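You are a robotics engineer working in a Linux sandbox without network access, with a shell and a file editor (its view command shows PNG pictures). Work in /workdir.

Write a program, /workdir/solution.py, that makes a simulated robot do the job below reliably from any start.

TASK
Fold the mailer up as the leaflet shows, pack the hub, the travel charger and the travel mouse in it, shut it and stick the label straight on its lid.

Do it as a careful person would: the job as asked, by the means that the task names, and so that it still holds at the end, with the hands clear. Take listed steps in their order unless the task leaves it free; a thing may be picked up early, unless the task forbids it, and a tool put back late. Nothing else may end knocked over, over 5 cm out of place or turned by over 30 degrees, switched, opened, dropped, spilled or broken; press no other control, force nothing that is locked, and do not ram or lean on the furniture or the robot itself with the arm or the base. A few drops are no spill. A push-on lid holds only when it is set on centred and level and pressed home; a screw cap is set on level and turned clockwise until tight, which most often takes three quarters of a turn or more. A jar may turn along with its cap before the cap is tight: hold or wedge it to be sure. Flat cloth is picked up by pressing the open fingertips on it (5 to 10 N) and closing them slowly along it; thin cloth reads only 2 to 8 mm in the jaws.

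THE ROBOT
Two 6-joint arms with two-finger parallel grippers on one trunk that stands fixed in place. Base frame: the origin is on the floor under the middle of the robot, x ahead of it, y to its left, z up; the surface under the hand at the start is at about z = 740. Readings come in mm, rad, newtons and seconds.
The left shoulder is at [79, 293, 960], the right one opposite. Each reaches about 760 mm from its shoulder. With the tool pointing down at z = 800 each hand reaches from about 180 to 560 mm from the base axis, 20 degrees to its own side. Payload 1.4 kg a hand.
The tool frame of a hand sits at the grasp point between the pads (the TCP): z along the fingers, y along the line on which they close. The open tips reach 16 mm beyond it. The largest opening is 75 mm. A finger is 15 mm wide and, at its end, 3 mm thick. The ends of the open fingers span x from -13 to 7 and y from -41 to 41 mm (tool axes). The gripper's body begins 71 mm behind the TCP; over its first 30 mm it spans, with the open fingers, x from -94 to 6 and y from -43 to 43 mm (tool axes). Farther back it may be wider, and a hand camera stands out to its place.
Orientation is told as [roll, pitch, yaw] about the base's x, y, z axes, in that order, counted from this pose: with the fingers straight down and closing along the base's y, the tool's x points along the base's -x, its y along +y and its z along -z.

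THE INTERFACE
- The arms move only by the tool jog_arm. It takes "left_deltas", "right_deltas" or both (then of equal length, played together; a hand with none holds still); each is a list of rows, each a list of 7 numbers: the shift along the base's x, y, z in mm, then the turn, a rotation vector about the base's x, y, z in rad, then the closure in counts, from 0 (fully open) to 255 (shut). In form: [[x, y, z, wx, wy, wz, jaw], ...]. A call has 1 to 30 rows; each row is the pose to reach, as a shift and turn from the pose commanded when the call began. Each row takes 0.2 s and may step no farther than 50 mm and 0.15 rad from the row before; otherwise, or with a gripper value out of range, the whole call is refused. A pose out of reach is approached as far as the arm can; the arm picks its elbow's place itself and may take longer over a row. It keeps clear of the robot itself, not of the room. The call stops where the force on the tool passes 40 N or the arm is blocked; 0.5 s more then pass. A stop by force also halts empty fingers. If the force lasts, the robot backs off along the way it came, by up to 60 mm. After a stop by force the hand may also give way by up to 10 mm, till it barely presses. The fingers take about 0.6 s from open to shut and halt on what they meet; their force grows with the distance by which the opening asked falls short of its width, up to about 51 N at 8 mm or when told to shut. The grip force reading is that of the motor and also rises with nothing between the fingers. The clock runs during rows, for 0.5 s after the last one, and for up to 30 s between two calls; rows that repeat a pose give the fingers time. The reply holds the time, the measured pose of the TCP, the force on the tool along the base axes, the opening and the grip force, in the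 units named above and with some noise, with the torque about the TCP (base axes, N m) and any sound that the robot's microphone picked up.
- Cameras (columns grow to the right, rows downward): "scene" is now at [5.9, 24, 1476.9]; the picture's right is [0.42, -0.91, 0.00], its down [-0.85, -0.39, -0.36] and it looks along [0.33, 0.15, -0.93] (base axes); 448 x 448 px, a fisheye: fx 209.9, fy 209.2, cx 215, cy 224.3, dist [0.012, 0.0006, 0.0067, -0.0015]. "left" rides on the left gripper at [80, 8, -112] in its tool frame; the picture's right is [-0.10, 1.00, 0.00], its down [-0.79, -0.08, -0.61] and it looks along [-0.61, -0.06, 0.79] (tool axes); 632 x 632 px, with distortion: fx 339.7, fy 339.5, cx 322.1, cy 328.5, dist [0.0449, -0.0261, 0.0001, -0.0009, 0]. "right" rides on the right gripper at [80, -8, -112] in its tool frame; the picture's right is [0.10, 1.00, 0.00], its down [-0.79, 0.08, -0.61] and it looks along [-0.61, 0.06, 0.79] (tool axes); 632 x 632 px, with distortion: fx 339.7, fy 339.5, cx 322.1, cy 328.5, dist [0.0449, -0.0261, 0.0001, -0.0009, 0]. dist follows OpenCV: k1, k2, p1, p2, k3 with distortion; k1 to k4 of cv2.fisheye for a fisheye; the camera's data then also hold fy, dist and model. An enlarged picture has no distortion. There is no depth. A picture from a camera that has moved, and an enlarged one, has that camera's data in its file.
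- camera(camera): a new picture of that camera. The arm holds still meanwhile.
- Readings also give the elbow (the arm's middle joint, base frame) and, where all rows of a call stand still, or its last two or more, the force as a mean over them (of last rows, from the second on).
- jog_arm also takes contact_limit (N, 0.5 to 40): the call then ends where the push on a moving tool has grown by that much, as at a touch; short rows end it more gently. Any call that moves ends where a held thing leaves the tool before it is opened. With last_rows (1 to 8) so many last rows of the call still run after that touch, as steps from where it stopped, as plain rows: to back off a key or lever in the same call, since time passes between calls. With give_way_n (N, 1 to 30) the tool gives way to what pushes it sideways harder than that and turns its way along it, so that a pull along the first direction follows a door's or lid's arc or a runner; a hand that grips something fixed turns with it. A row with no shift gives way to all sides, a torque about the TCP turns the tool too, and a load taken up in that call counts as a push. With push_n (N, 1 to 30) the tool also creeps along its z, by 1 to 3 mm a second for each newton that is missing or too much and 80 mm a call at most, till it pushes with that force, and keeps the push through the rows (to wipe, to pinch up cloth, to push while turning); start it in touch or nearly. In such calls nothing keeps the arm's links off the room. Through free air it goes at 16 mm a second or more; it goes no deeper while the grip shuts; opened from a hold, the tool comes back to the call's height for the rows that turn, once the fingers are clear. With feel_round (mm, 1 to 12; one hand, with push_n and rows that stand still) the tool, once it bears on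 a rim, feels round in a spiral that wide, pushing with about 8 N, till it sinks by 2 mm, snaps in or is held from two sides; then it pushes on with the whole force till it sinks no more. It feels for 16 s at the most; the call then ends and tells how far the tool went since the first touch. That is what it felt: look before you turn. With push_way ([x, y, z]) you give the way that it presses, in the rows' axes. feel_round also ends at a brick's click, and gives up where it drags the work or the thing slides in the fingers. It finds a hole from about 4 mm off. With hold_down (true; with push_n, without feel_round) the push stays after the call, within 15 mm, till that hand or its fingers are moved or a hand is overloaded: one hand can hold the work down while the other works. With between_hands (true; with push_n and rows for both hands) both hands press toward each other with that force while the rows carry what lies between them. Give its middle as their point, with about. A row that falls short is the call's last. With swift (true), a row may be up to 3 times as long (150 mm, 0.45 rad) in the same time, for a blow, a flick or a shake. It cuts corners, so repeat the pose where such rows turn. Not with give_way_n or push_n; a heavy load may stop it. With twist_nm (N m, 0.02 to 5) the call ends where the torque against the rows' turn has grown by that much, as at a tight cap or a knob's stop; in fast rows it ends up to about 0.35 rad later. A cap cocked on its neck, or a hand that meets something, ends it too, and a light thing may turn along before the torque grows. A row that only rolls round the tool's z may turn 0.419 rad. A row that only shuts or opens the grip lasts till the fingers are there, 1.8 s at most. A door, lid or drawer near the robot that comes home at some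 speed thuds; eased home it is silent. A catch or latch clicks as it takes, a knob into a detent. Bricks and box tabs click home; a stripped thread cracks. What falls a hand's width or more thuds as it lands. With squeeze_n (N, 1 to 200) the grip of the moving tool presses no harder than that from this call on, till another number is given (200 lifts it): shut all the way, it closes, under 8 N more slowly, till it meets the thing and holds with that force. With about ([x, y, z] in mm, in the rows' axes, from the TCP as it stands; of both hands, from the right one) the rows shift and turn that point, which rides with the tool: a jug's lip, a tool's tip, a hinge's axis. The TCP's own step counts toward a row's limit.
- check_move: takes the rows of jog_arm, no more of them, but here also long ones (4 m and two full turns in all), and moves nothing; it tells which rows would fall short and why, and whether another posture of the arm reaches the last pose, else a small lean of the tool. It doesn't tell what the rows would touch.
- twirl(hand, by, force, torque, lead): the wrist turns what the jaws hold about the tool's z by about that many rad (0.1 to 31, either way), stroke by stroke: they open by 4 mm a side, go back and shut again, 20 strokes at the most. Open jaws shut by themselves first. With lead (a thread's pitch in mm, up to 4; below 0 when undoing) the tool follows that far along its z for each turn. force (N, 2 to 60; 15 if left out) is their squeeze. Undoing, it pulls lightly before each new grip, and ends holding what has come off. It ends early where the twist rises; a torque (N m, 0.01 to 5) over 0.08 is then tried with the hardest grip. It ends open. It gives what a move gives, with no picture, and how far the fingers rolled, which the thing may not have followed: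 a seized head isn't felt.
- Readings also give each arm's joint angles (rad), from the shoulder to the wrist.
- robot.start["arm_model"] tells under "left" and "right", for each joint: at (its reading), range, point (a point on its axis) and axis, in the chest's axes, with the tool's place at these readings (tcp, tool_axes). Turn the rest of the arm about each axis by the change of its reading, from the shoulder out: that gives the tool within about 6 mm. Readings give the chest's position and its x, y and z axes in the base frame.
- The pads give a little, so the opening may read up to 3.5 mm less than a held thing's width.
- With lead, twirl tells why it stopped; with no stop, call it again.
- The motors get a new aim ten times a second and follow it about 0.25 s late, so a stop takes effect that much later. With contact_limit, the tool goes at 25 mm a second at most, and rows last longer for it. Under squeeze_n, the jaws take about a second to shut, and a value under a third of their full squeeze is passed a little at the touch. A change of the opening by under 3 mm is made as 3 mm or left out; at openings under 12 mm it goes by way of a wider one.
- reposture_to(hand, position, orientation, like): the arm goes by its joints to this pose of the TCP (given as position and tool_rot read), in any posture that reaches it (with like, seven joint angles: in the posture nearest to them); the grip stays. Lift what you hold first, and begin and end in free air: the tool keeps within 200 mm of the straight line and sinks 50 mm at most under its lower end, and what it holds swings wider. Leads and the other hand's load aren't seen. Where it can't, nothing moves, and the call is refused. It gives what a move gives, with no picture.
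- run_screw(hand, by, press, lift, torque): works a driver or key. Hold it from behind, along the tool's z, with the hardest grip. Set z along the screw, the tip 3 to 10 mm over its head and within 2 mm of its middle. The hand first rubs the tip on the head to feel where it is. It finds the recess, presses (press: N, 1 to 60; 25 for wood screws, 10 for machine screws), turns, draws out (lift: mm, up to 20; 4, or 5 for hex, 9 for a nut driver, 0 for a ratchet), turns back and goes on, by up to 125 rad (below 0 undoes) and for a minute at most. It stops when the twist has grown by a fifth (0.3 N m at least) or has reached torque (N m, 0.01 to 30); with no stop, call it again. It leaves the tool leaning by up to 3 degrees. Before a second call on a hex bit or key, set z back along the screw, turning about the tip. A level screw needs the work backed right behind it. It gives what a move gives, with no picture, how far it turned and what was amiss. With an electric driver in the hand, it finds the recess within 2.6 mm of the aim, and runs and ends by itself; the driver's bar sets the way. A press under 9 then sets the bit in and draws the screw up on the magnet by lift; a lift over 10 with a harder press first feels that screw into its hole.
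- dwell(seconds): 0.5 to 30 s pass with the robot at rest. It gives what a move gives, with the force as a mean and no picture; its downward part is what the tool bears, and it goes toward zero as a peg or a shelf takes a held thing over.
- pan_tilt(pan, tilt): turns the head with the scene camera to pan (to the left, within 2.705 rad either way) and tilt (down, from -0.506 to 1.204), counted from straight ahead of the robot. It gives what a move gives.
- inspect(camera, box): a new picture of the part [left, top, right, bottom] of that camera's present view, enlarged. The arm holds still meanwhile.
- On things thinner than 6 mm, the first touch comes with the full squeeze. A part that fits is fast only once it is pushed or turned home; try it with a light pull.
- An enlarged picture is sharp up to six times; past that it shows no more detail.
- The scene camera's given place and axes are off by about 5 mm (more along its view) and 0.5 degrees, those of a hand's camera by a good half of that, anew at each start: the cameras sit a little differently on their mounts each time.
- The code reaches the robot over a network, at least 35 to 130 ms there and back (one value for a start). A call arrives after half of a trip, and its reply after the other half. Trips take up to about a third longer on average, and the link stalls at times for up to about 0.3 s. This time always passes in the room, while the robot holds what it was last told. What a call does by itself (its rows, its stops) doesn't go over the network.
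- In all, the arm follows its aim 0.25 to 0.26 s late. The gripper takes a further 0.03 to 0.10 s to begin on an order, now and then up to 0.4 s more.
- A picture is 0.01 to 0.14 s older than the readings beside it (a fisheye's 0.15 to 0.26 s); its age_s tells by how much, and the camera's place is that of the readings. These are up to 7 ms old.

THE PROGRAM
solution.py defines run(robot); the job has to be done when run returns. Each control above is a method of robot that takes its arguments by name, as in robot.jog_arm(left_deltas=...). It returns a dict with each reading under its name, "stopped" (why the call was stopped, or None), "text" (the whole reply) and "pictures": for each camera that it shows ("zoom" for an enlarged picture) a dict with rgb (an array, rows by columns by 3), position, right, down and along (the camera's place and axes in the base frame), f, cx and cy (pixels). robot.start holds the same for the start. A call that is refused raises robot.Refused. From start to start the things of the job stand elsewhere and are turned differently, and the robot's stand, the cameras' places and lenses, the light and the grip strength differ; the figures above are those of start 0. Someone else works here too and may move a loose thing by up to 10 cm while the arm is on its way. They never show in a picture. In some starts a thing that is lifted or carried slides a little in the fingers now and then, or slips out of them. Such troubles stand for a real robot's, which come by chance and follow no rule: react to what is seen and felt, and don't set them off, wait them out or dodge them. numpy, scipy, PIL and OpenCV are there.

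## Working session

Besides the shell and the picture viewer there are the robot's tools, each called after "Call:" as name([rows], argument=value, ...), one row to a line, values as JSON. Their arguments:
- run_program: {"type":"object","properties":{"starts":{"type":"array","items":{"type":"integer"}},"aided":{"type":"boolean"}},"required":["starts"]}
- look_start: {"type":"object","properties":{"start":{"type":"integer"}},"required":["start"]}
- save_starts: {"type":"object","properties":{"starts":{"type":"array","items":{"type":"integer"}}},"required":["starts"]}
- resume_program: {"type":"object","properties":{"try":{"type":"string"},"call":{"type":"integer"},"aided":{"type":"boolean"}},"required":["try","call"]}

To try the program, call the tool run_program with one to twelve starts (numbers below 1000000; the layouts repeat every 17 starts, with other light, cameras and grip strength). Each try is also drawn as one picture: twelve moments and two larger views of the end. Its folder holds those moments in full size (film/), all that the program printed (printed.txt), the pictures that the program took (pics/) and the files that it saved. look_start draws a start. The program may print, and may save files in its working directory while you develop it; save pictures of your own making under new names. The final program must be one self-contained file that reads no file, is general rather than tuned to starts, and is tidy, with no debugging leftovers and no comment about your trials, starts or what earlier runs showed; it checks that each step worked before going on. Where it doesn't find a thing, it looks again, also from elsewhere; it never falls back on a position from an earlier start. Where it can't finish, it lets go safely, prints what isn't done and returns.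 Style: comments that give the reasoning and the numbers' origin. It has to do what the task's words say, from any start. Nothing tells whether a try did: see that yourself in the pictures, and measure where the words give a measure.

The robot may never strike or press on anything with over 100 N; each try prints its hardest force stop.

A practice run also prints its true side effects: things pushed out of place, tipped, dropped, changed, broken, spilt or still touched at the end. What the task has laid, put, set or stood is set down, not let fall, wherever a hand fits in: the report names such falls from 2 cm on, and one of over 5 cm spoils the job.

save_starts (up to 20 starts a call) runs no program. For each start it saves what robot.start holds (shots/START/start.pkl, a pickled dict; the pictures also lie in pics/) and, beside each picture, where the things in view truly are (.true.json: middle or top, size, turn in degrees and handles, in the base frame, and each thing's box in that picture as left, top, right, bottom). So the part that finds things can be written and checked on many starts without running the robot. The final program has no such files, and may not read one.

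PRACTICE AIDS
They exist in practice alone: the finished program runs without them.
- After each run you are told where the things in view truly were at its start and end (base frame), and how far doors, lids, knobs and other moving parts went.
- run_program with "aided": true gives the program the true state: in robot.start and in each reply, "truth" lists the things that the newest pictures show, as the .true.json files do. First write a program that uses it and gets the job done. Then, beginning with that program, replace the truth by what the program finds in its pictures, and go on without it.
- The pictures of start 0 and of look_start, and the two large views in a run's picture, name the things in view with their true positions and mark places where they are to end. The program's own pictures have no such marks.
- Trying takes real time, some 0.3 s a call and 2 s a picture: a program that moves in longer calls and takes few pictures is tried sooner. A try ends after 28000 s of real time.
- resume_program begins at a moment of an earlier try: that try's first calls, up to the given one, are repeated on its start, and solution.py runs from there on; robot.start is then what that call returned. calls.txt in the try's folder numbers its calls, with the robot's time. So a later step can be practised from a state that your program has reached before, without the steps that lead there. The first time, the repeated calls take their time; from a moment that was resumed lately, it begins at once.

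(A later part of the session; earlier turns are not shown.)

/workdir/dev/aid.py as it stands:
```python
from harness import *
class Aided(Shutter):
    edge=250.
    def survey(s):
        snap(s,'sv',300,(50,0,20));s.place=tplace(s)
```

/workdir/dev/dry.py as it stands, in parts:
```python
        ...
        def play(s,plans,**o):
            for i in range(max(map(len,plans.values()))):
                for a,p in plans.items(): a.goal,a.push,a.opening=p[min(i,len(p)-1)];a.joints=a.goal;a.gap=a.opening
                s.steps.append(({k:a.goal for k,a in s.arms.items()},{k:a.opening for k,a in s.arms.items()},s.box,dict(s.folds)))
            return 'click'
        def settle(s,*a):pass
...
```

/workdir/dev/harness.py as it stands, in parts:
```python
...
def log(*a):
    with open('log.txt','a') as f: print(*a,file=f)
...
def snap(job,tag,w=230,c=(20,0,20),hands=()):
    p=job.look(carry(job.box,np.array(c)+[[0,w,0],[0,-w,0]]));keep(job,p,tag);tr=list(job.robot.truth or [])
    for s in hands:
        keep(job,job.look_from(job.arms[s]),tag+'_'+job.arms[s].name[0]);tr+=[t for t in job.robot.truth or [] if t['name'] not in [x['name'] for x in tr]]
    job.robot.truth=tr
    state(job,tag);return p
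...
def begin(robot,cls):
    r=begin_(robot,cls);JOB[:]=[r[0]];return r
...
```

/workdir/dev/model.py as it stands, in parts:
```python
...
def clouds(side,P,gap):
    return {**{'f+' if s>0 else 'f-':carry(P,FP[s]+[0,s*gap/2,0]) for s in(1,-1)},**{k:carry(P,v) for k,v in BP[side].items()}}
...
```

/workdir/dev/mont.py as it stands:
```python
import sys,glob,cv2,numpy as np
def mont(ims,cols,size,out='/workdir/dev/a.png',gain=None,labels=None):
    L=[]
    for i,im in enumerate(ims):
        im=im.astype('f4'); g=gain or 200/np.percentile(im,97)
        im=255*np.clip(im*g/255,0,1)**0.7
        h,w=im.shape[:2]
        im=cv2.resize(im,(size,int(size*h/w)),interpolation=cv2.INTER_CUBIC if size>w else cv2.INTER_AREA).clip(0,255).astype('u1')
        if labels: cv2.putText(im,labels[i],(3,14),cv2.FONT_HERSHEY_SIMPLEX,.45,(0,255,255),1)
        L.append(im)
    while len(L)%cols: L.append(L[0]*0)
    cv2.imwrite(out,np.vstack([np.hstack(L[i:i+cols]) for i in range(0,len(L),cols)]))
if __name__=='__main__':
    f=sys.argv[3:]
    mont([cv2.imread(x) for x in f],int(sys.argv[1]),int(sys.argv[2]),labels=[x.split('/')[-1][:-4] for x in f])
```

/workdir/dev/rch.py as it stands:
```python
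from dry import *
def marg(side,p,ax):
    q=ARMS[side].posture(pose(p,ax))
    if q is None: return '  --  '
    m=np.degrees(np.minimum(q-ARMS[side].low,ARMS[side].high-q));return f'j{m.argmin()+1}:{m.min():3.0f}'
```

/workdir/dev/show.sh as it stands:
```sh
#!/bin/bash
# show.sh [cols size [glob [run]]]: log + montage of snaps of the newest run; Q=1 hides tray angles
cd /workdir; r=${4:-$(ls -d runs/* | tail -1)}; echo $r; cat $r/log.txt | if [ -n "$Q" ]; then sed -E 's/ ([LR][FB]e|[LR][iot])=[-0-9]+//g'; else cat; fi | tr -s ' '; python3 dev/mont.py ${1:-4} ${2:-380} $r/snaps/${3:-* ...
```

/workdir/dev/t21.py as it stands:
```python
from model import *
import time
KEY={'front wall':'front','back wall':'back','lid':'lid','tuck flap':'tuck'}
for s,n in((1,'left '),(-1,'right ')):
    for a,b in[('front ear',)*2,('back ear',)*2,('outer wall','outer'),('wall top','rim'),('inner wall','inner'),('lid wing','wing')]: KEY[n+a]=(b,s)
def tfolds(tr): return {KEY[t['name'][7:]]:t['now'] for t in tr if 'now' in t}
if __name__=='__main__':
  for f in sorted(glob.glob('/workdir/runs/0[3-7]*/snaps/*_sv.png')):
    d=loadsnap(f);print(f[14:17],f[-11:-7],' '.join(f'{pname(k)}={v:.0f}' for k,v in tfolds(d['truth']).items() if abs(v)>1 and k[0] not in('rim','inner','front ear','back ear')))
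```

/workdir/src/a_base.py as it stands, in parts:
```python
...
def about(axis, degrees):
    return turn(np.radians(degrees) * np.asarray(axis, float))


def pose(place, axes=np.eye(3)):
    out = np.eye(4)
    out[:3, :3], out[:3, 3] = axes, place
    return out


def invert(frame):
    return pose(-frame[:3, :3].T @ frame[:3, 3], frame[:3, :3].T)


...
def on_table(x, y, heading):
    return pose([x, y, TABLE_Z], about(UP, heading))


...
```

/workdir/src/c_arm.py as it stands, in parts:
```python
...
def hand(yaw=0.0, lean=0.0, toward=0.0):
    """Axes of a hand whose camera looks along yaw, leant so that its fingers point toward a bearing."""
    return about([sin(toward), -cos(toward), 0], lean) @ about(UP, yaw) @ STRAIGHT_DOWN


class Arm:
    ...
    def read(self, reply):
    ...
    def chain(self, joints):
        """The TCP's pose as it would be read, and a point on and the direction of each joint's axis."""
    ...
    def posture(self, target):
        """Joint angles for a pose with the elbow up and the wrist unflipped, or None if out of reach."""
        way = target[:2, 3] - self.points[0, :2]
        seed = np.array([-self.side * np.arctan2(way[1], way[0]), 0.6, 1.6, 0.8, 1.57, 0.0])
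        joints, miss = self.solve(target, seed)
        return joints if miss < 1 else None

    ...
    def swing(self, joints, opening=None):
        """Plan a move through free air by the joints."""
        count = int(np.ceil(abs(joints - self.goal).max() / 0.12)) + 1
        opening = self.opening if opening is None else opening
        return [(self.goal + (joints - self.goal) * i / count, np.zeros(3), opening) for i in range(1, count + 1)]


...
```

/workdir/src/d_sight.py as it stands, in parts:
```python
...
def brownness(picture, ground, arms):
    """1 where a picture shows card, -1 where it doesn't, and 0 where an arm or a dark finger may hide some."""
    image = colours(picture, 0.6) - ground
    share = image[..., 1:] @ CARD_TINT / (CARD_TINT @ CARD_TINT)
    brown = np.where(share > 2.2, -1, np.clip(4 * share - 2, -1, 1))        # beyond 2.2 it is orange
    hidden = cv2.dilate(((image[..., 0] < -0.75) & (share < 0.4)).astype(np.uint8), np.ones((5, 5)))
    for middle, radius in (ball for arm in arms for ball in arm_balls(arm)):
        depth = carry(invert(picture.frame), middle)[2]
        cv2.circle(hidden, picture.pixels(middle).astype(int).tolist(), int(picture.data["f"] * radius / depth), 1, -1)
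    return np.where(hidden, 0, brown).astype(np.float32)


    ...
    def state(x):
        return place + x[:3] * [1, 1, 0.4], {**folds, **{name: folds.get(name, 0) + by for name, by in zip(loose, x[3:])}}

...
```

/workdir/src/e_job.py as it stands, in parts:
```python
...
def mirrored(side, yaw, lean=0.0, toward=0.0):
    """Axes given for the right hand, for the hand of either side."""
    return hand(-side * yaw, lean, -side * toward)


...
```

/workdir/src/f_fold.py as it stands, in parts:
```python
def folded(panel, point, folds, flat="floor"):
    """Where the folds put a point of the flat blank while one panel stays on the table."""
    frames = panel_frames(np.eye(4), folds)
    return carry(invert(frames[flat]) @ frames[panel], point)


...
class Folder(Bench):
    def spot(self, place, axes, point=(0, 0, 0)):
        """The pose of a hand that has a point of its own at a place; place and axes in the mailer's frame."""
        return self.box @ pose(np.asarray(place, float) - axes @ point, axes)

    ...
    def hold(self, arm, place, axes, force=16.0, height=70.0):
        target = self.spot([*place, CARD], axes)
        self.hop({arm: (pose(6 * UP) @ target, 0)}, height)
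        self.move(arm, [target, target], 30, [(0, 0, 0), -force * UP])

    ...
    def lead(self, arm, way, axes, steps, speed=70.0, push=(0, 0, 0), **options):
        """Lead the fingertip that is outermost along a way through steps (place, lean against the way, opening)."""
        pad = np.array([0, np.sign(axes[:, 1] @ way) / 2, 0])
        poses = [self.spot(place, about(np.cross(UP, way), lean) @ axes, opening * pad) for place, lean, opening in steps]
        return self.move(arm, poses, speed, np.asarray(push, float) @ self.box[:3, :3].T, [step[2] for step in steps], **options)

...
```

View /workdir/dev/a.png

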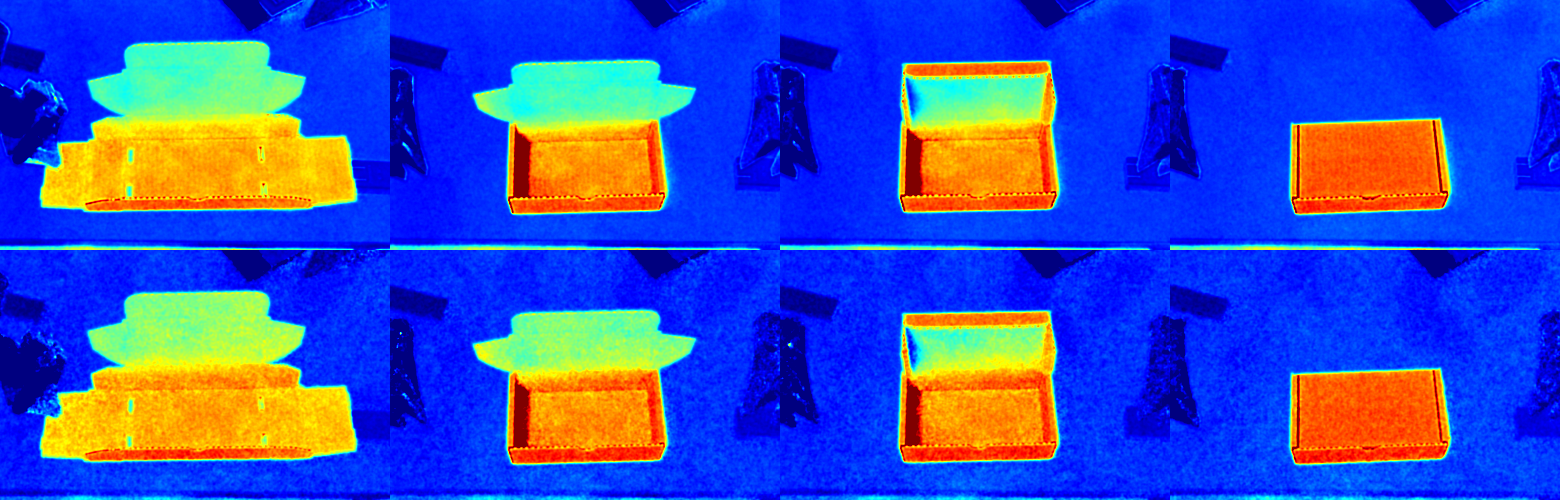

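```bash
cd /workdir && python3 - <<'E'
s=open('src/d_sight.py').read()
s=s.replace('''    brown = np.where(share > 2.2, -1, np.clip(4 * share - 2, -1, 1))        # beyond 2.2 it is orange
''','''    # Card seen at a grazing angle keeps only 0.4 of its tint, so an edge lies at half of what is near.
    half = np.clip(cv2.blur(cv2.dilate(share, np.ones((7, 7))), (5, 5)) / 2, 0.2, 0.5)
    brown = np.where(share > 2.5, -1, np.clip(2 * share / half - 2, -1, 1))     # beyond 2.5 it is orange
''').replace("(share < 0.4)","(share < 0.1)")
open('src/d_sight.py','w').write(s)
E
cd dev; python3 t22.py; cat > t24.py <<'E'
from rch import *
out=PANELS['front'][2]
for hd,y,ip in [(0,-40,0),(-20,-88,0),(-30,-88,0),(-30,-88,20),(-35,-88,20),(-30,-88,35),(-20,-88,25)]:
    o=''
    e=about(UP,hd)@[-113.4,y-8,0];bx=200-6-e[0];B=on_table(bx,20,hd)
    for lean,op in[(22,70),(16,70),(12,75)]:
        ax=about(np.cross(UP,out),lean)@hand(90,ip,-90);pad=np.array([0,np.sign(ax[:,1]@out)/2,0]);m=[]
        for p in[(-122,y,50),(-119,y,-9)]:
            P=B@pose(np.array(p)-ax@(op*pad),ax);c=clouds(RIGHT,P,op)
            m+=[(np.maximum(v[:,0]-158,np.maximum(v[:,2]-855,790-v[:,2])).min(),k) for k,v in c.items()]
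        o+=' | %d: %.0f %s '%(lean,*min(m))+marg(RIGHT,P[:3,3],P[:3,:3])
    H=B@pose((95,30,3),hand(-60,45,-110));print(hd,y,ip,'bx %.0f'%bx,o,'holder',marg(LEFT,H[:3,3],H[:3,:3]))
E
python3 t24.py
```

```text
33 [-88.1  18.   24. ] [-78.4   7.5 -23.8] [-78.4   8.2 -24.3] {} 0.96 0.1s
51 [ 3.  -0.3  0.6] [3.1 0.2 0.6] [3.5 0.3 0.4] {'front': 85, 'back': 84, 'lid': 6} 0.99 0.2s
52 [ 1.2 -0.4 -0.2] [ 1.5 -0.5 -0.2] [ 1.6 -0.1 -0.3] {'front': 85, 'back': 90, 'lid': -6} 0.98 0.2s
59 [ 2.2 -0.4 -0.1] [ 2.4 -1.1 -0.2] [ 2.1 -0.8  0.2] {'back': 64, 'lid': 38} 0.97 0.1s
61 [ 1.2 -0.4  0.1] [ 1.9 -0.4  0.2] [ 2.7 -0.3  0.1] {'lid': 7} 0.99 0.1s
63 [ 1.8 -0.1 -0.2] [ 2.  -0.3 -0. ] [ 1.9 -0.1 -0.1] {'lid': -8, 'tuck': 64, 'Lwing': 90, 'Rwing': 89} 0.98 0.3s
64 [ 0.7 -2.1  0.5] [-0.6 -1.8 -0.1] [-0.5 -1.5 -0.1] {'lid': 40, 'tuck': 80} 0.96 0.1s
67 [ 0.1 -0.1  0.1] [ 0.3 -0.2  0.4] [ 0.9 -0.2  0. ] {'lid': 90} 0.97 0.1s
0 -40 0 bx 307  | 22: -17 f+ j3: 54 | 16: -13 f+ j3: 56 | 12: -10 f+ j3: 58 holder j5: 42
-20 -88 0 bx 333  | 22: -14 f+ j4: 57 | 16: -11 f+ j4: 58 | 12: -7 f+ j4: 58 holder   --  
-30 -88 0 bx 340  | 22: -11 f+ j4: 48 | 16: -7 f+ j4: 51 | 12: -3 f+ j4: 52 holder   --  
-30 -88 20 bx 340  | 22: -1 f+ j4: 17 | 16: 5 f+ j4: 20 | 12: 9 f+ j4: 21 holder   --  
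-35 -88 20 bx 342  | 22: 4 f+ j4: 13 | 16: 10 f+ j4: 16 | 12: 13 f+ j4: 18 holder   --  
-30 -88 35 bx 340  | 22: 11 f+   --   | 16: 15 f+   --   | 12: 18 f+   --   holder   --  
-20 -88 25 bx 333  | 22: -6 f+ j4: 19 | 16: -1 f+ j4: 20 | 12: 4 f+ j4: 21 holder   --  
```

```bash
cd /workdir && cat > solution.py <<'E'
import sys;sys.path.insert(0,'/workdir/dev')
from aid import *
@safe
def run(robot):
    j,fresh=begin(robot,Aided);out=PANELS['front'][2]
    J=[pickle.load(open(f,'rb'))[0] for f in sorted(glob.glob('/workdir/ck/075*'))]
    for hd,ip,lean in [(0,0,22),(0,0,12),(0,0,6),(-30,0,12),(-30,20,22),(-30,20,12),(-20,25,12),(0,25,12),(0,-30,12)]:
        side=RIGHT;a=j.arms[side]
        def P(x,side=RIGHT):
            ax=about(UP,-side*hd)@about(np.cross(UP,out),lean)@mirrored(side,90,ip,-90);pad=np.array([0,-np.sign(ax[0,1])/2,0])
            return pose(np.array([x,0,734])-ax@(75*pad),ax)
        xs=np.arange(230,155,-3.);rows=[a.row(P(x)@invert(TIP),75) for x in xs]
        t=j.robot.check_move(right_deltas=[a.row(pose([60,0,120])@P(230),75)]+rows)['text']
        offs=[(b.chain(b.posture(pose([k.off[0],0,0])@P(194,s)))[0]@TIP-P(194,s))[0]@[0,0,-82,1] for k in J for s,b in k.arms.items() if b.posture(P(194,s)) is not None]
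        m=re.search(r'rows? (\d+)',t);log(hd,ip,lean,m and xs[int(m[1])-2],t[:150] if ip==0 and lean==22 else '',np.round(offs).astype(int))
E
```

```text
(no output)
```

Call:
resume_program(try="075_start37", call=54)

```text
start 37: the program ran to its end; ended at 80 s after 9 calls; force stops 0; side effects: none; picture: runs/076_start37/film.png
truly, at the start (base frame, mm): mailer middle [315.0, -21.0, 741.0], turned -85.0 degrees; hub middle [334.0, 278.0, 748.0], turned 172.0 degrees; mailer inside top [319.0, -21.0, 743.0], turned -85.0 degrees; travel charger middle [288.0, -392.0, 751.0], turned -67.0 degrees; travel mouse middle [526.0, 177.0, 752.0], turned -99.0 degrees; label middle [393.0, -411.0, 815.0], turned -112.0 degrees; mailer left outer wall middle [303.0, 110.0, 741.0], turned to -0.0 degrees (shut 90.0, open 0.0); mailer right inner wall middle [332.0, -215.0, 741.0], turned to 0.0 degrees (shut 90.0, open 0.0); mailer right wall top middle [329.0, -184.0, 741.0], turned to 0.0 degrees (shut 90.0, open 0.0); mailer left wall top middle [300.0, 142.0, 741.0], turned to 0.0 degrees (shut 90.0, open 0.0); mailer right outer wall middle [327.0, -153.0, 741.0], turned to -0.0 degrees (shut 90.0, open 0.0); mailer left inner wall middle [297.0, 173.0, 741.0], turned to 0.0 degrees (shut 90.0, open 0.0); mailer left back ear middle [387.0, 111.0, 741.0], turned to 0.0 degrees (shut 90.0, open 0.0); mailer left front ear middle [220.0, 96.0, 741.0], turned to -0.0 degrees (shut 90.0, open 0.0); mailer right front ear middle [243.0, -153.0, 741.0], turned to -0.0 degrees (shut 90.0, open 0.0); mailer right back ear middle [409.0, -138.0, 741.0], turned to 0.0 degrees (shut 90.0, open 0.0)
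truly, at the end (base frame, mm): mailer middle [315.0, -21.0, 741.0], turned -85.0 degrees; hub middle [334.0, 278.0, 748.0], turned 172.0 degrees; mailer inside top [319.0, -21.0, 743.0], turned -85.0 degrees; travel charger middle [288.0, -392.0, 751.0], turned -67.0 degrees; travel mouse middle [526.0, 177.0, 752.0], turned -99.0 degrees; label middle [393.0, -411.0, 815.0], turned -112.0 degrees; orange clip caddy middle [290.0, 350.0, 759.0], turned -84.0 degrees; label feeder middle [428.0, -425.0, 777.0], turned -112.0 degrees; mailer right inner wall middle [332.0, -215.0, 741.0], turned to 0.0 degrees (shut 90.0, open 0.0); mailer left inner wall middle [297.0, 173.0, 741.0], turned to 0.0 degrees (shut 90.0, open 0.0); mailer right wall top middle [329.0, -184.0, 741.0], turned to 0.0 degrees (shut 90.0, open 0.0); mailer right front ear middle [243.0, -153.0, 741.0], turned to -0.0 degrees (shut 90.0, open 0.0); mailer left wall top middle [300.0, 142.0, 741.0], turned to 0.0 degrees (shut 90.0, open 0.0); mailer right outer wall middle [327.0, -153.0, 741.0], turned to -0.0 degrees (shut 90.0, open 0.0); mailer left outer wall middle [303.0, 110.0, 741.0], turned to -0.0 degrees (shut 90.0, open 0.0); mailer left front ear middle [220.0, 96.0, 741.0], turned to -0.0 degrees (shut 90.0, open 0.0)
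truly, parts that move: mailer left outer wall turns from 90 (shut) to 0 (open) degrees: -0 at the start, -0 to -0 on the way, -0 at the end; mailer right inner wall turns from 90 (shut) to 0 (open) degrees: 0 at the start, 0 to 0 on the way, 0 at the end; mailer right wall top turns from 90 (shut) to 0 (open) degrees: 0 at the start, 0 to 0 on the way, 0 at the end; mailer left wall top turns from 90 (shut) to 0 (open) degrees: 0 at the start, 0 to 0 on the way, 0 at the end; mailer right outer wall turns from 90 (shut) to 0 (open) degrees: -0 at the start, -0 to -0 on the way, -0 at the end; mailer left inner wall turns from 90 (shut) to 0 (open) degrees: 0 at the start, 0 to 0 on the way, 0 at the end; mailer left back ear turns from 90 (shut) to 0 (open) degrees: 0 at the start, 0 to 0 on the way, 0 at the end; mailer left front ear turns from 90 (shut) to 0 (open) degrees: -0 at the start, -0 to -0 on the way, -0 at the end
```

```bash
cd /workdir && cat runs/076*/log.txt
```

```text
RESUMED /workdir/ck/075_start37_54_t78.3.pkl 78.3
   # 55 right hand would fall short: row 7, 8, 9, 10, 11, 12, 13, 14, 15, 16, 17, 18, 19, 20, 21, 22, 23, 24, 25, 26 (row 7: the arm would meet the robot's body; short by 5.0 mm and 0.0 rad; no clear posture reaches the last pose from here)
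0 0 22 215.0 right hand would fall short: row 7, 8, 9, 10, 11, 12, 13, 14, 15, 16, 17, 18, 19, 20, 21, 22, 23, 24, 25, 26 (row 7: the arm would meet the robot's bo [  8  -8   2 -10  -3  -1  -2   4  -4 -14  -6  -3]
   # 56 right hand would fall short: row 11, 12, 13, 14, 15, 16, 17, 18, 19, 20, 21, 22, 23, 24, 25, 26 (row 11: the arm would meet the robot's body; short by 4.0 mm and 0.0 rad; no clear posture reaches the last pose from here)
0 0 12 203.0  [  7  -8   2 -10  -2  -1  -1   3  -4 -13  -6  -3]
   # 57 right hand would fall short: row 14, 15, 16, 17, 18, 19, 20, 21, 22, 23, 24, 25, 26 (row 14: the arm would meet the robot's body; short by 4.0 mm and 0.0 rad; no clear posture reaches the last pose from here)
0 0 6 194.0  [  6  -7   2  -9  -2  -1  -1   3  -4 -13  -6  -3]
   # 58 right hand would fall short: row 13, 14, 15, 16, 17, 18, 19, 20, 21, 22, 23, 24, 25, 26 (row 13: the arm would meet the robot's body; short by 5.0 mm and 0.0 rad; no clear posture reaches the last pose from here)
-30 0 12 197.0  [  7  -8   1  -9  -2  -1  -1   3  -4 -13  -6  -3]
   # 59 right hand would fall short: row 1, 14, 15, 16, 17, 18, 19, 20, 21, 22, 23, 24, 25, 26 (row 1: joint 4 at its end (1 is at the shoulder); short by 10.0 mm and 0.017 rad; no clear posture reaches the last pose from here)
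-30 20 22 158.0  [  8  -8   1 -10  -3  -1  -1   3  -4 -14  -6  -3]
   # 60 right hand would fall short: row 1, 17, 18, 19, 20, 21, 22, 23, 24, 25, 26 (row 1: joint 4 at its end (1 is at the shoulder); short by 8.0 mm and 0.017 rad; no clear posture reaches the last pose from here)
-30 20 12 158.0  [  7  -8   1 -10  -2  -1  -1   3  -4 -13  -6  -3]
   # 61 right hand would fall short: row 1, 16, 17, 18, 19, 20, 21, 22, 23, 24, 25, 26 (row 1: joint 4 at its end (1 is at the shoulder); short by 30.0 mm and 0.087 rad; no clear posture reaches the last pose from here)
-20 25 12 158.0  [  7  -8   2 -10  -3  -1  -2   3  -5 -14  -6  -4]
   # 62 right hand would fall short: row 12, 13, 14, 15, 16, 17, 18, 19, 20, 21, 22, 23, 24, 25, 26 (row 12: the arm would meet the robot's body; short by 4.0 mm and 0.0 rad; no clear posture reaches the last pose from here)
0 25 12 200.0  [  8  -8   2 -11  -3  -1  -2   3  -5 -15  -7  -4]
   # 63 right hand would fall short: row 9, 10, 11, 12, 13, 14, 15, 16, 17, 18, 19, 20, 21, 22, 23, 24, 25, 26 (row 9: the arm would meet the robot's body; short by 5.0 mm and 0.0 rad; no clear posture reaches the last pose from here)
0 -30 12 209.0  [  6  -7   1  -8  -1  -1  -1   3  -4 -12  -6  -2]
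```

```bash
cd /workdir
cat > solution.py <<'E'
import sys;sys.path.insert(0,'/workdir/dev')
from aid import *
@safe
def run(robot):
    j,fresh=begin(robot,Aided);L,R=j.arms[LEFT],j.arms[RIGHT];out=PANELS['front'][2]
    for a in (L,R): a.trim=np.zeros(3);a.push=np.zeros(3)
    j.play({L:L.swing(L.posture(j.spot((95,60,120),hand(-60,45,-110))),0),R:R.swing(R.posture(j.spot((-90,-80,120),hand(90,0))))})
    j.hold(L,(95,30),hand(-60,45,-110),22)
    def at(back,gap=0,y=-40): return folded('front',[-FLOOR_X-WALL-gap,y,0],{'back':back},'back')
    for lean,H,down in [(7,3,2),(7,4.5,2),(7,6,2),(10,3,2),(10,4.5,2),(14,3,2),(14,4.5,2),(5,4.5,2),(7,4.5,4),(7,4.5,1),(7,4.5,2)]:
        j.lead(R,out,hand(90),[(at(0,6)+8*UP,lean,75)],100);j.settle(R)
        j.lead(R,out,hand(90),[(at(0,6),lean,75),(at(0),lean,75),(at(0),lean,75)],30,[(0,0,-down),(H/2,0,-down),(H,0,-down)]);state(j,f'bite {lean} {H} {down}',R)
        j.lead(R,out,hand(90),[(at(b),lean-b,75) for b in(1,9)],40,[(H,0,0),(H,0,0)]);snap(j,'up',hands=[RIGHT]);state(j,'',R)
        j.lead(R,out,hand(90),[(at(2),lean,75)],60,(H/2,0,0))
E
```

```text
(no output)
```

Call:
resume_program(try="008_start1", call=44, aided=true)

```text
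start 1: the program ran to its end; ended at 73 s after 3 calls; force stops 0; side effects: none; picture: runs/077_start1/film.png
truly, at the start (base frame, mm): mailer middle [419.0, 37.0, 741.0], turned -91.0 degrees; hub middle [558.0, 265.0, 748.0], turned -106.0 degrees; mailer inside top [423.0, 37.0, 743.0], turned -91.0 degrees; travel charger middle [346.0, -248.0, 751.0], turned -26.0 degrees; travel mouse middle [473.0, 427.0, 752.0], turned -119.0 degrees; label middle [657.0, -173.0, 815.0], turned -52.0 degrees; mailer right front ear middle [333.0, -86.0, 741.0], turned to -0.0 degrees (shut 90.0, open 0.0); mailer right wall top middle [416.0, -127.0, 741.0], turned to 0.0 degrees (shut 90.0, open 0.0); mailer right outer wall middle [417.0, -95.0, 741.0], turned to -0.0 degrees (shut 90.0, open 0.0); mailer right inner wall middle [416.0, -158.0, 741.0], turned to 0.0 degrees (shut 90.0, open 0.0); mailer left front ear middle [337.0, 163.0, 741.0], turned to -0.0 degrees (shut 90.0, open 0.0); mailer front wall middle [334.0, 39.0, 741.0], turned to 0.0 degrees (shut 90.0, open 0.0); mailer left outer wall middle [421.0, 169.0, 741.0], turned to -0.0 degrees (shut 90.0, open 0.0); mailer left wall top middle [421.0, 201.0, 741.0], turned to 0.0 degrees (shut 90.0, open 0.0); mailer left inner wall middle [421.0, 232.0, 741.0], turned to 0.0 degrees (shut 90.0, open 0.0); mailer right back ear middle [500.0, -89.0, 741.0], turned to 0.0 degrees (shut 90.0, open 0.0)
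truly, at the end (base frame, mm): mailer middle [419.0, 37.0, 741.0], turned -91.0 degrees; hub middle [558.0, 265.0, 748.0], turned -106.0 degrees; mailer inside top [423.0, 37.0, 743.0], turned -91.0 degrees; travel charger middle [346.0, -248.0, 751.0], turned -26.0 degrees; travel mouse middle [473.0, 427.0, 752.0], turned -119.0 degrees; label middle [657.0, -173.0, 815.0], turned -52.0 degrees; orange clip caddy middle [340.0, 450.0, 759.0], turned -84.0 degrees; mailer left inner wall middle [421.0, 232.0, 741.0], turned to 0.0 degrees (shut 90.0, open 0.0); mailer left front ear middle [337.0, 163.0, 741.0], turned to -0.0 degrees (shut 90.0, open 0.0); mailer left wall top middle [421.0, 201.0, 741.0], turned to 0.0 degrees (shut 90.0, open 0.0); mailer left outer wall middle [421.0, 169.0, 741.0], turned to -0.0 degrees (shut 90.0, open 0.0); mailer right inner wall middle [416.0, -158.0, 741.0], turned to 0.0 degrees (shut 90.0, open 0.0); mailer right wall top middle [416.0, -127.0, 741.0], turned to 0.0 degrees (shut 90.0, open 0.0); mailer right front ear middle [333.0, -86.0, 741.0], turned to -0.0 degrees (shut 90.0, open 0.0)
truly, parts that move: mailer right front ear turns from 90 (shut) to 0 (open) degrees: -0 at the start, -0 to -0 on the way, -0 at the end; mailer right wall top turns from 90 (shut) to 0 (open) degrees: 0 at the start, 0 to 0 on the way, 0 at the end; mailer right outer wall turns from 90 (shut) to 0 (open) degrees: -0 at the start, -0 to -0 on the way, -0 at the end; mailer right inner wall turns from 90 (shut) to 0 (open) degrees: 0 at the start, 0 to 0 on the way, 0 at the end; mailer left front ear turns from 90 (shut) to 0 (open) degrees: -0 at the start, -0 to -0 on the way, -0 at the end; mailer front wall turns from 90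 (shut) to 0 (open) degrees: 0 at the start, 0 to 0 on the way, 0 at the end; mailer left outer wall turns from 90 (shut) to 0 (open) degrees: -0 at the start, -0 to -0 on the way, -0 at the end; mailer left wall top turns from 90 (shut) to 0 (open) degrees: 0 at the start, 0 to 0 on the way, 0 at the end
```

```bash
cd /workdir && dev/show.sh 6 260 '*_r' | grep -v ' up:'
```

```text
runs/077_start1
RESUMED /workdir/ck/008_start1_44_t72.7.pkl 72.7
EXC TypeError("unsupported operand type(s) for -: 'NoneType' and 'float'") [('sol', 7), ('c_a', 150)]
[47] exc: box 419,37,741 h-1 F~-0
[47] exc: box 419,37,741 h-1 F~-0 | l off [ 1.4 -0.6 -0.6] F [ 0 1 -1] g74.9 | r off [ 1.4 -1.9 1.1] F [ 1 -1 0] g74.9
[array([-177.8, 387.2, 251.1]), array([-168.8, -475.6, 253.5])]
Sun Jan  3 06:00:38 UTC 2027
```

```bash
cd /workdir && sed -i 's/j.spot((95,60,120),hand(-60,45,-110))/j.spot((60,80,100),hand(-60,45,-90))/; s/j.hold(L,(95,30),hand(-60,45,-110),22)/j.hold(L,(85,10),hand(-60,45,-95),22)/' solution.py && cd dev && python3 -c "
from rch import *
print(marg(1,[483,112,840],hand(-60,45,-90)),marg(1,[508,42,810],hand(-60,45,-95)),marg(1,[508,42,743],hand(-60,45,-95)))"
```

```text
j4: 41 j4: 37 j5: 43
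```

Call:
resume_program(try="008_start1", call=44, aided=true)

```text
start 1: the program ran to its end; ended at 155 s after 84 calls; force stops 0; side effects: kit box back is still touched; picture: runs/078_start1/film.png
truly, at the start (base frame, mm): mailer middle [419.0, 37.0, 741.0], turned -91.0 degrees; hub middle [558.0, 265.0, 748.0], turned -106.0 degrees; mailer inside top [423.0, 37.0, 743.0], turned -91.0 degrees; travel charger middle [346.0, -248.0, 751.0], turned -26.0 degrees; travel mouse middle [473.0, 427.0, 752.0], turned -119.0 degrees; label middle [657.0, -173.0, 815.0], turned -52.0 degrees; mailer right front ear middle [333.0, -86.0, 741.0], turned to -0.0 degrees (shut 90.0, open 0.0); mailer right wall top middle [416.0, -127.0, 741.0], turned to 0.0 degrees (shut 90.0, open 0.0); mailer right outer wall middle [417.0, -95.0, 741.0], turned to -0.0 degrees (shut 90.0, open 0.0); mailer right inner wall middle [416.0, -158.0, 741.0], turned to 0.0 degrees (shut 90.0, open 0.0); mailer left front ear middle [337.0, 163.0, 741.0], turned to -0.0 degrees (shut 90.0, open 0.0); mailer front wall middle [334.0, 39.0, 741.0], turned to 0.0 degrees (shut 90.0, open 0.0); mailer left outer wall middle [421.0, 169.0, 741.0], turned to -0.0 degrees (shut 90.0, open 0.0); mailer left wall top middle [421.0, 201.0, 741.0], turned to 0.0 degrees (shut 90.0, open 0.0); mailer left inner wall middle [421.0, 232.0, 741.0], turned to 0.0 degrees (shut 90.0, open 0.0); mailer right back ear middle [500.0, -89.0, 741.0], turned to 0.0 degrees (shut 90.0, open 0.0)
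truly, at the end (base frame, mm): mailer middle [418.0, 37.0, 742.0], turned -91.0 degrees; hub middle [558.0, 265.0, 748.0], turned -106.0 degrees; mailer inside top [422.0, 37.0, 743.0], turned -91.0 degrees; travel mouse middle [473.0, 427.0, 752.0], turned -119.0 degrees; label middle [657.0, -173.0, 815.0], turned -52.0 degrees; mailer back wall middle [504.0, 36.0, 741.0], turned to 0.1 degrees (shut 90.0, open 0.0); mailer front wall middle [334.0, 38.0, 742.0], turned to 0.9 degrees (shut 90.0, open 0.0); mailer lid middle [587.0, 35.0, 741.0], turned to 0.0 degrees (shut 90.0, open 0.0); mailer right front ear middle [333.0, -86.0, 742.0], turned to -0.0 degrees (shut 90.0, open 0.0); mailer left back ear middle [504.0, 161.0, 742.0], turned to 0.0 degrees (shut 90.0, open 0.0); mailer right outer wall middle [417.0, -95.0, 742.0], turned to 0.4 degrees (shut 90.0, open 0.0); mailer left lid wing middle [589.0, 148.0, 742.0], turned to 0.0 degrees (shut 90.0, open 0.0); mailer left outer wall middle [420.0, 169.0, 742.0], turned to 0.4 degrees (shut 90.0, open 0.0); mailer right back ear middle [500.0, -89.0, 742.0], turned to 0.0 degrees (shut 90.0, open 0.0); mailer right wall top middle [416.0, -127.0, 742.0], turned to -0.0 degrees (shut 90.0, open 0.0); mailer right lid wing middle [586.0, -78.0, 742.0], turned to 0.0 degrees (shut 90.0, open 0.0)
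truly, parts that move: mailer right front ear turns from 90 (shut) to 0 (open) degrees: -0 at the start, -0 to -0 on the way, -0 at the end; mailer right wall top turns from 90 (shut) to 0 (open) degrees: 0 at the start, 0 to 0 on the way, -0 at the end; mailer right outer wall turns from 90 (shut) to 0 (open) degrees: -0 at the start, -0 to 1.6 on the way, 0.4 at the end; mailer right inner wall turns from 90 (shut) to 0 (open) degrees: 0 at the start, 0 to 0 on the way, 0 at the end; mailer left front ear turns from 90 (shut) to 0 (open) degrees: -0 at the start, -0 to -0 on the way, -0 at the end; mailer front wall turns from 90 (shut) to 0 (open) degrees: 0 at the start, 0 to 2.9 on the way, 0.9 at the end; mailer left outer wall turns from 90 (shut) to 0 (open) degrees: -0 at the start, -0 to 1.7 on the way, 0.4 at the end; mailer left wall top turns from 90 (shut) to 0 (open) degrees: 0 at the start, 0 to 0 on the way, 0 at the end
```

```bash
cd /workdir && dev/show.sh 6 260 '*_r' | grep -v ' up:' | sed 's/box 419,37,741 h-1//'
```

```text
runs/078_start1
RESUMED /workdir/ck/008_start1_44_t72.7.pkl 72.7
[51] bite 7 3 2: box 419,37,742 h-1 B~0 F~-0 | r off [ 2. 0.5 -0.8] F [-3 -3 0] g74.9
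[54] : box 419,37,742 h-1 B~0 F=1 | r off [8.4 2.4 0.4] F [-3 -2 1] g74.9
[59] bite 7 4.5 2: box 419,37,742 h-1 B~0 F~1 | r off [10.8 3.5 4.2] F [1 1 0] g74.9
[62] : box 419,37,742 h-1 B~0 F~1 | r off [14.4 3.7 4.3] F [-3 -3 0] g74.9
[67] bite 7 6 2: box 419,37,742 h-1 B~0 F~1 | r off [2.8 2.1 1.7] F [-3 4 -1] g74.9
[70] : box 419,37,742 h-1 B~0 F=1 | r off [17.2 5.7 3.9] F [-3 -2 1] g74.9
[74] bite 10 3 2: box 419,37,742 h-1 B~0 F=1 | r off [1.9 2.5 1.8] F [-1 -1 0] g74.9
[77] : box 419,37,742 h-1 B~0 F=1 | r off [8.6 3.7 3.3] F [-2 -1 0] g74.9
[80] bite 10 4.5 2: box 419,37,742 h-1 B~0 F=1 | r off [2.2 0.8 2.1] F [-4 -2 1] g74.9
[83] : box 419,37,742 h-1 B~0 F=1 | r off [13.9 3.6 4.4] F [-1 0 0] g74.9
[87] bite 14 3 2: box 419,37,742 h-1 B~0 F=1 | r off [1.7 1.9 1.4] F [-2 -2 1] g74.9
[90] : box 419,37,742 h-1 B~0 F=1 | r off [9.8 4. 3.8] F [-2 -2 1] g74.9
[94] bite 14 4.5 2: box 419,37,742 h-1 B~0 F=1 | r off [8.8 2.7 4.9] F [0 0 0] g74.9
[97] : box 419,37,742 h-1 B~0 F=1 | r off [13.3 3.7 5.1] F [-2 -2 0] g74.9
[102] bite 5 4.5 2: box 419,37,742 h-1 B~0 F=1 | r off [ 2.7 -1.1 -0.9] F [-6 -2 -1] g74.9
[105] : box 419,37,750 h-1 TILT 9 B=9 F=3 Lo=2 Ro=2 | r off [ 2.8 -1.4 0.1] F [-6 -2 -1] g74.9
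[110] bite 7 4.5 4: box 419,37,742 h-1 B~0 F=1 | r off [2.3 1.9 1.1] F [-2 1 0] g74.9
[113] : box 419,37,751 h-1 TILT 9 B=9 F=3 Lo=2 Ro=2 | r off [3.4 1.7 3.6] F [-5 -2 0] g74.9
[117] bite 7 4.5 1: box 419,37,742 h-1 B~0 F=1 | r off [2.5 2. 2.4] F [-5 -2 0] g74.9
[120] : box 419,37,742 h-1 B~0 F=1 | r off [14.4 2.7 3.4] F [-2 -1 0] g74.9
[124] bite 7 4.5 2: box 419,37,742 h-1 B~0 F=1 | r off [2.3 2.6 1.5] F [-5 -2 0] g74.9
[127] : box 419,37,750 h-1 TILT 9 B=9 F=3 Lo=2 Ro=2 | r off [3. 2.3 2.8] F [-5 -3 0] g74.9
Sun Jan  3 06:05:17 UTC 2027
```

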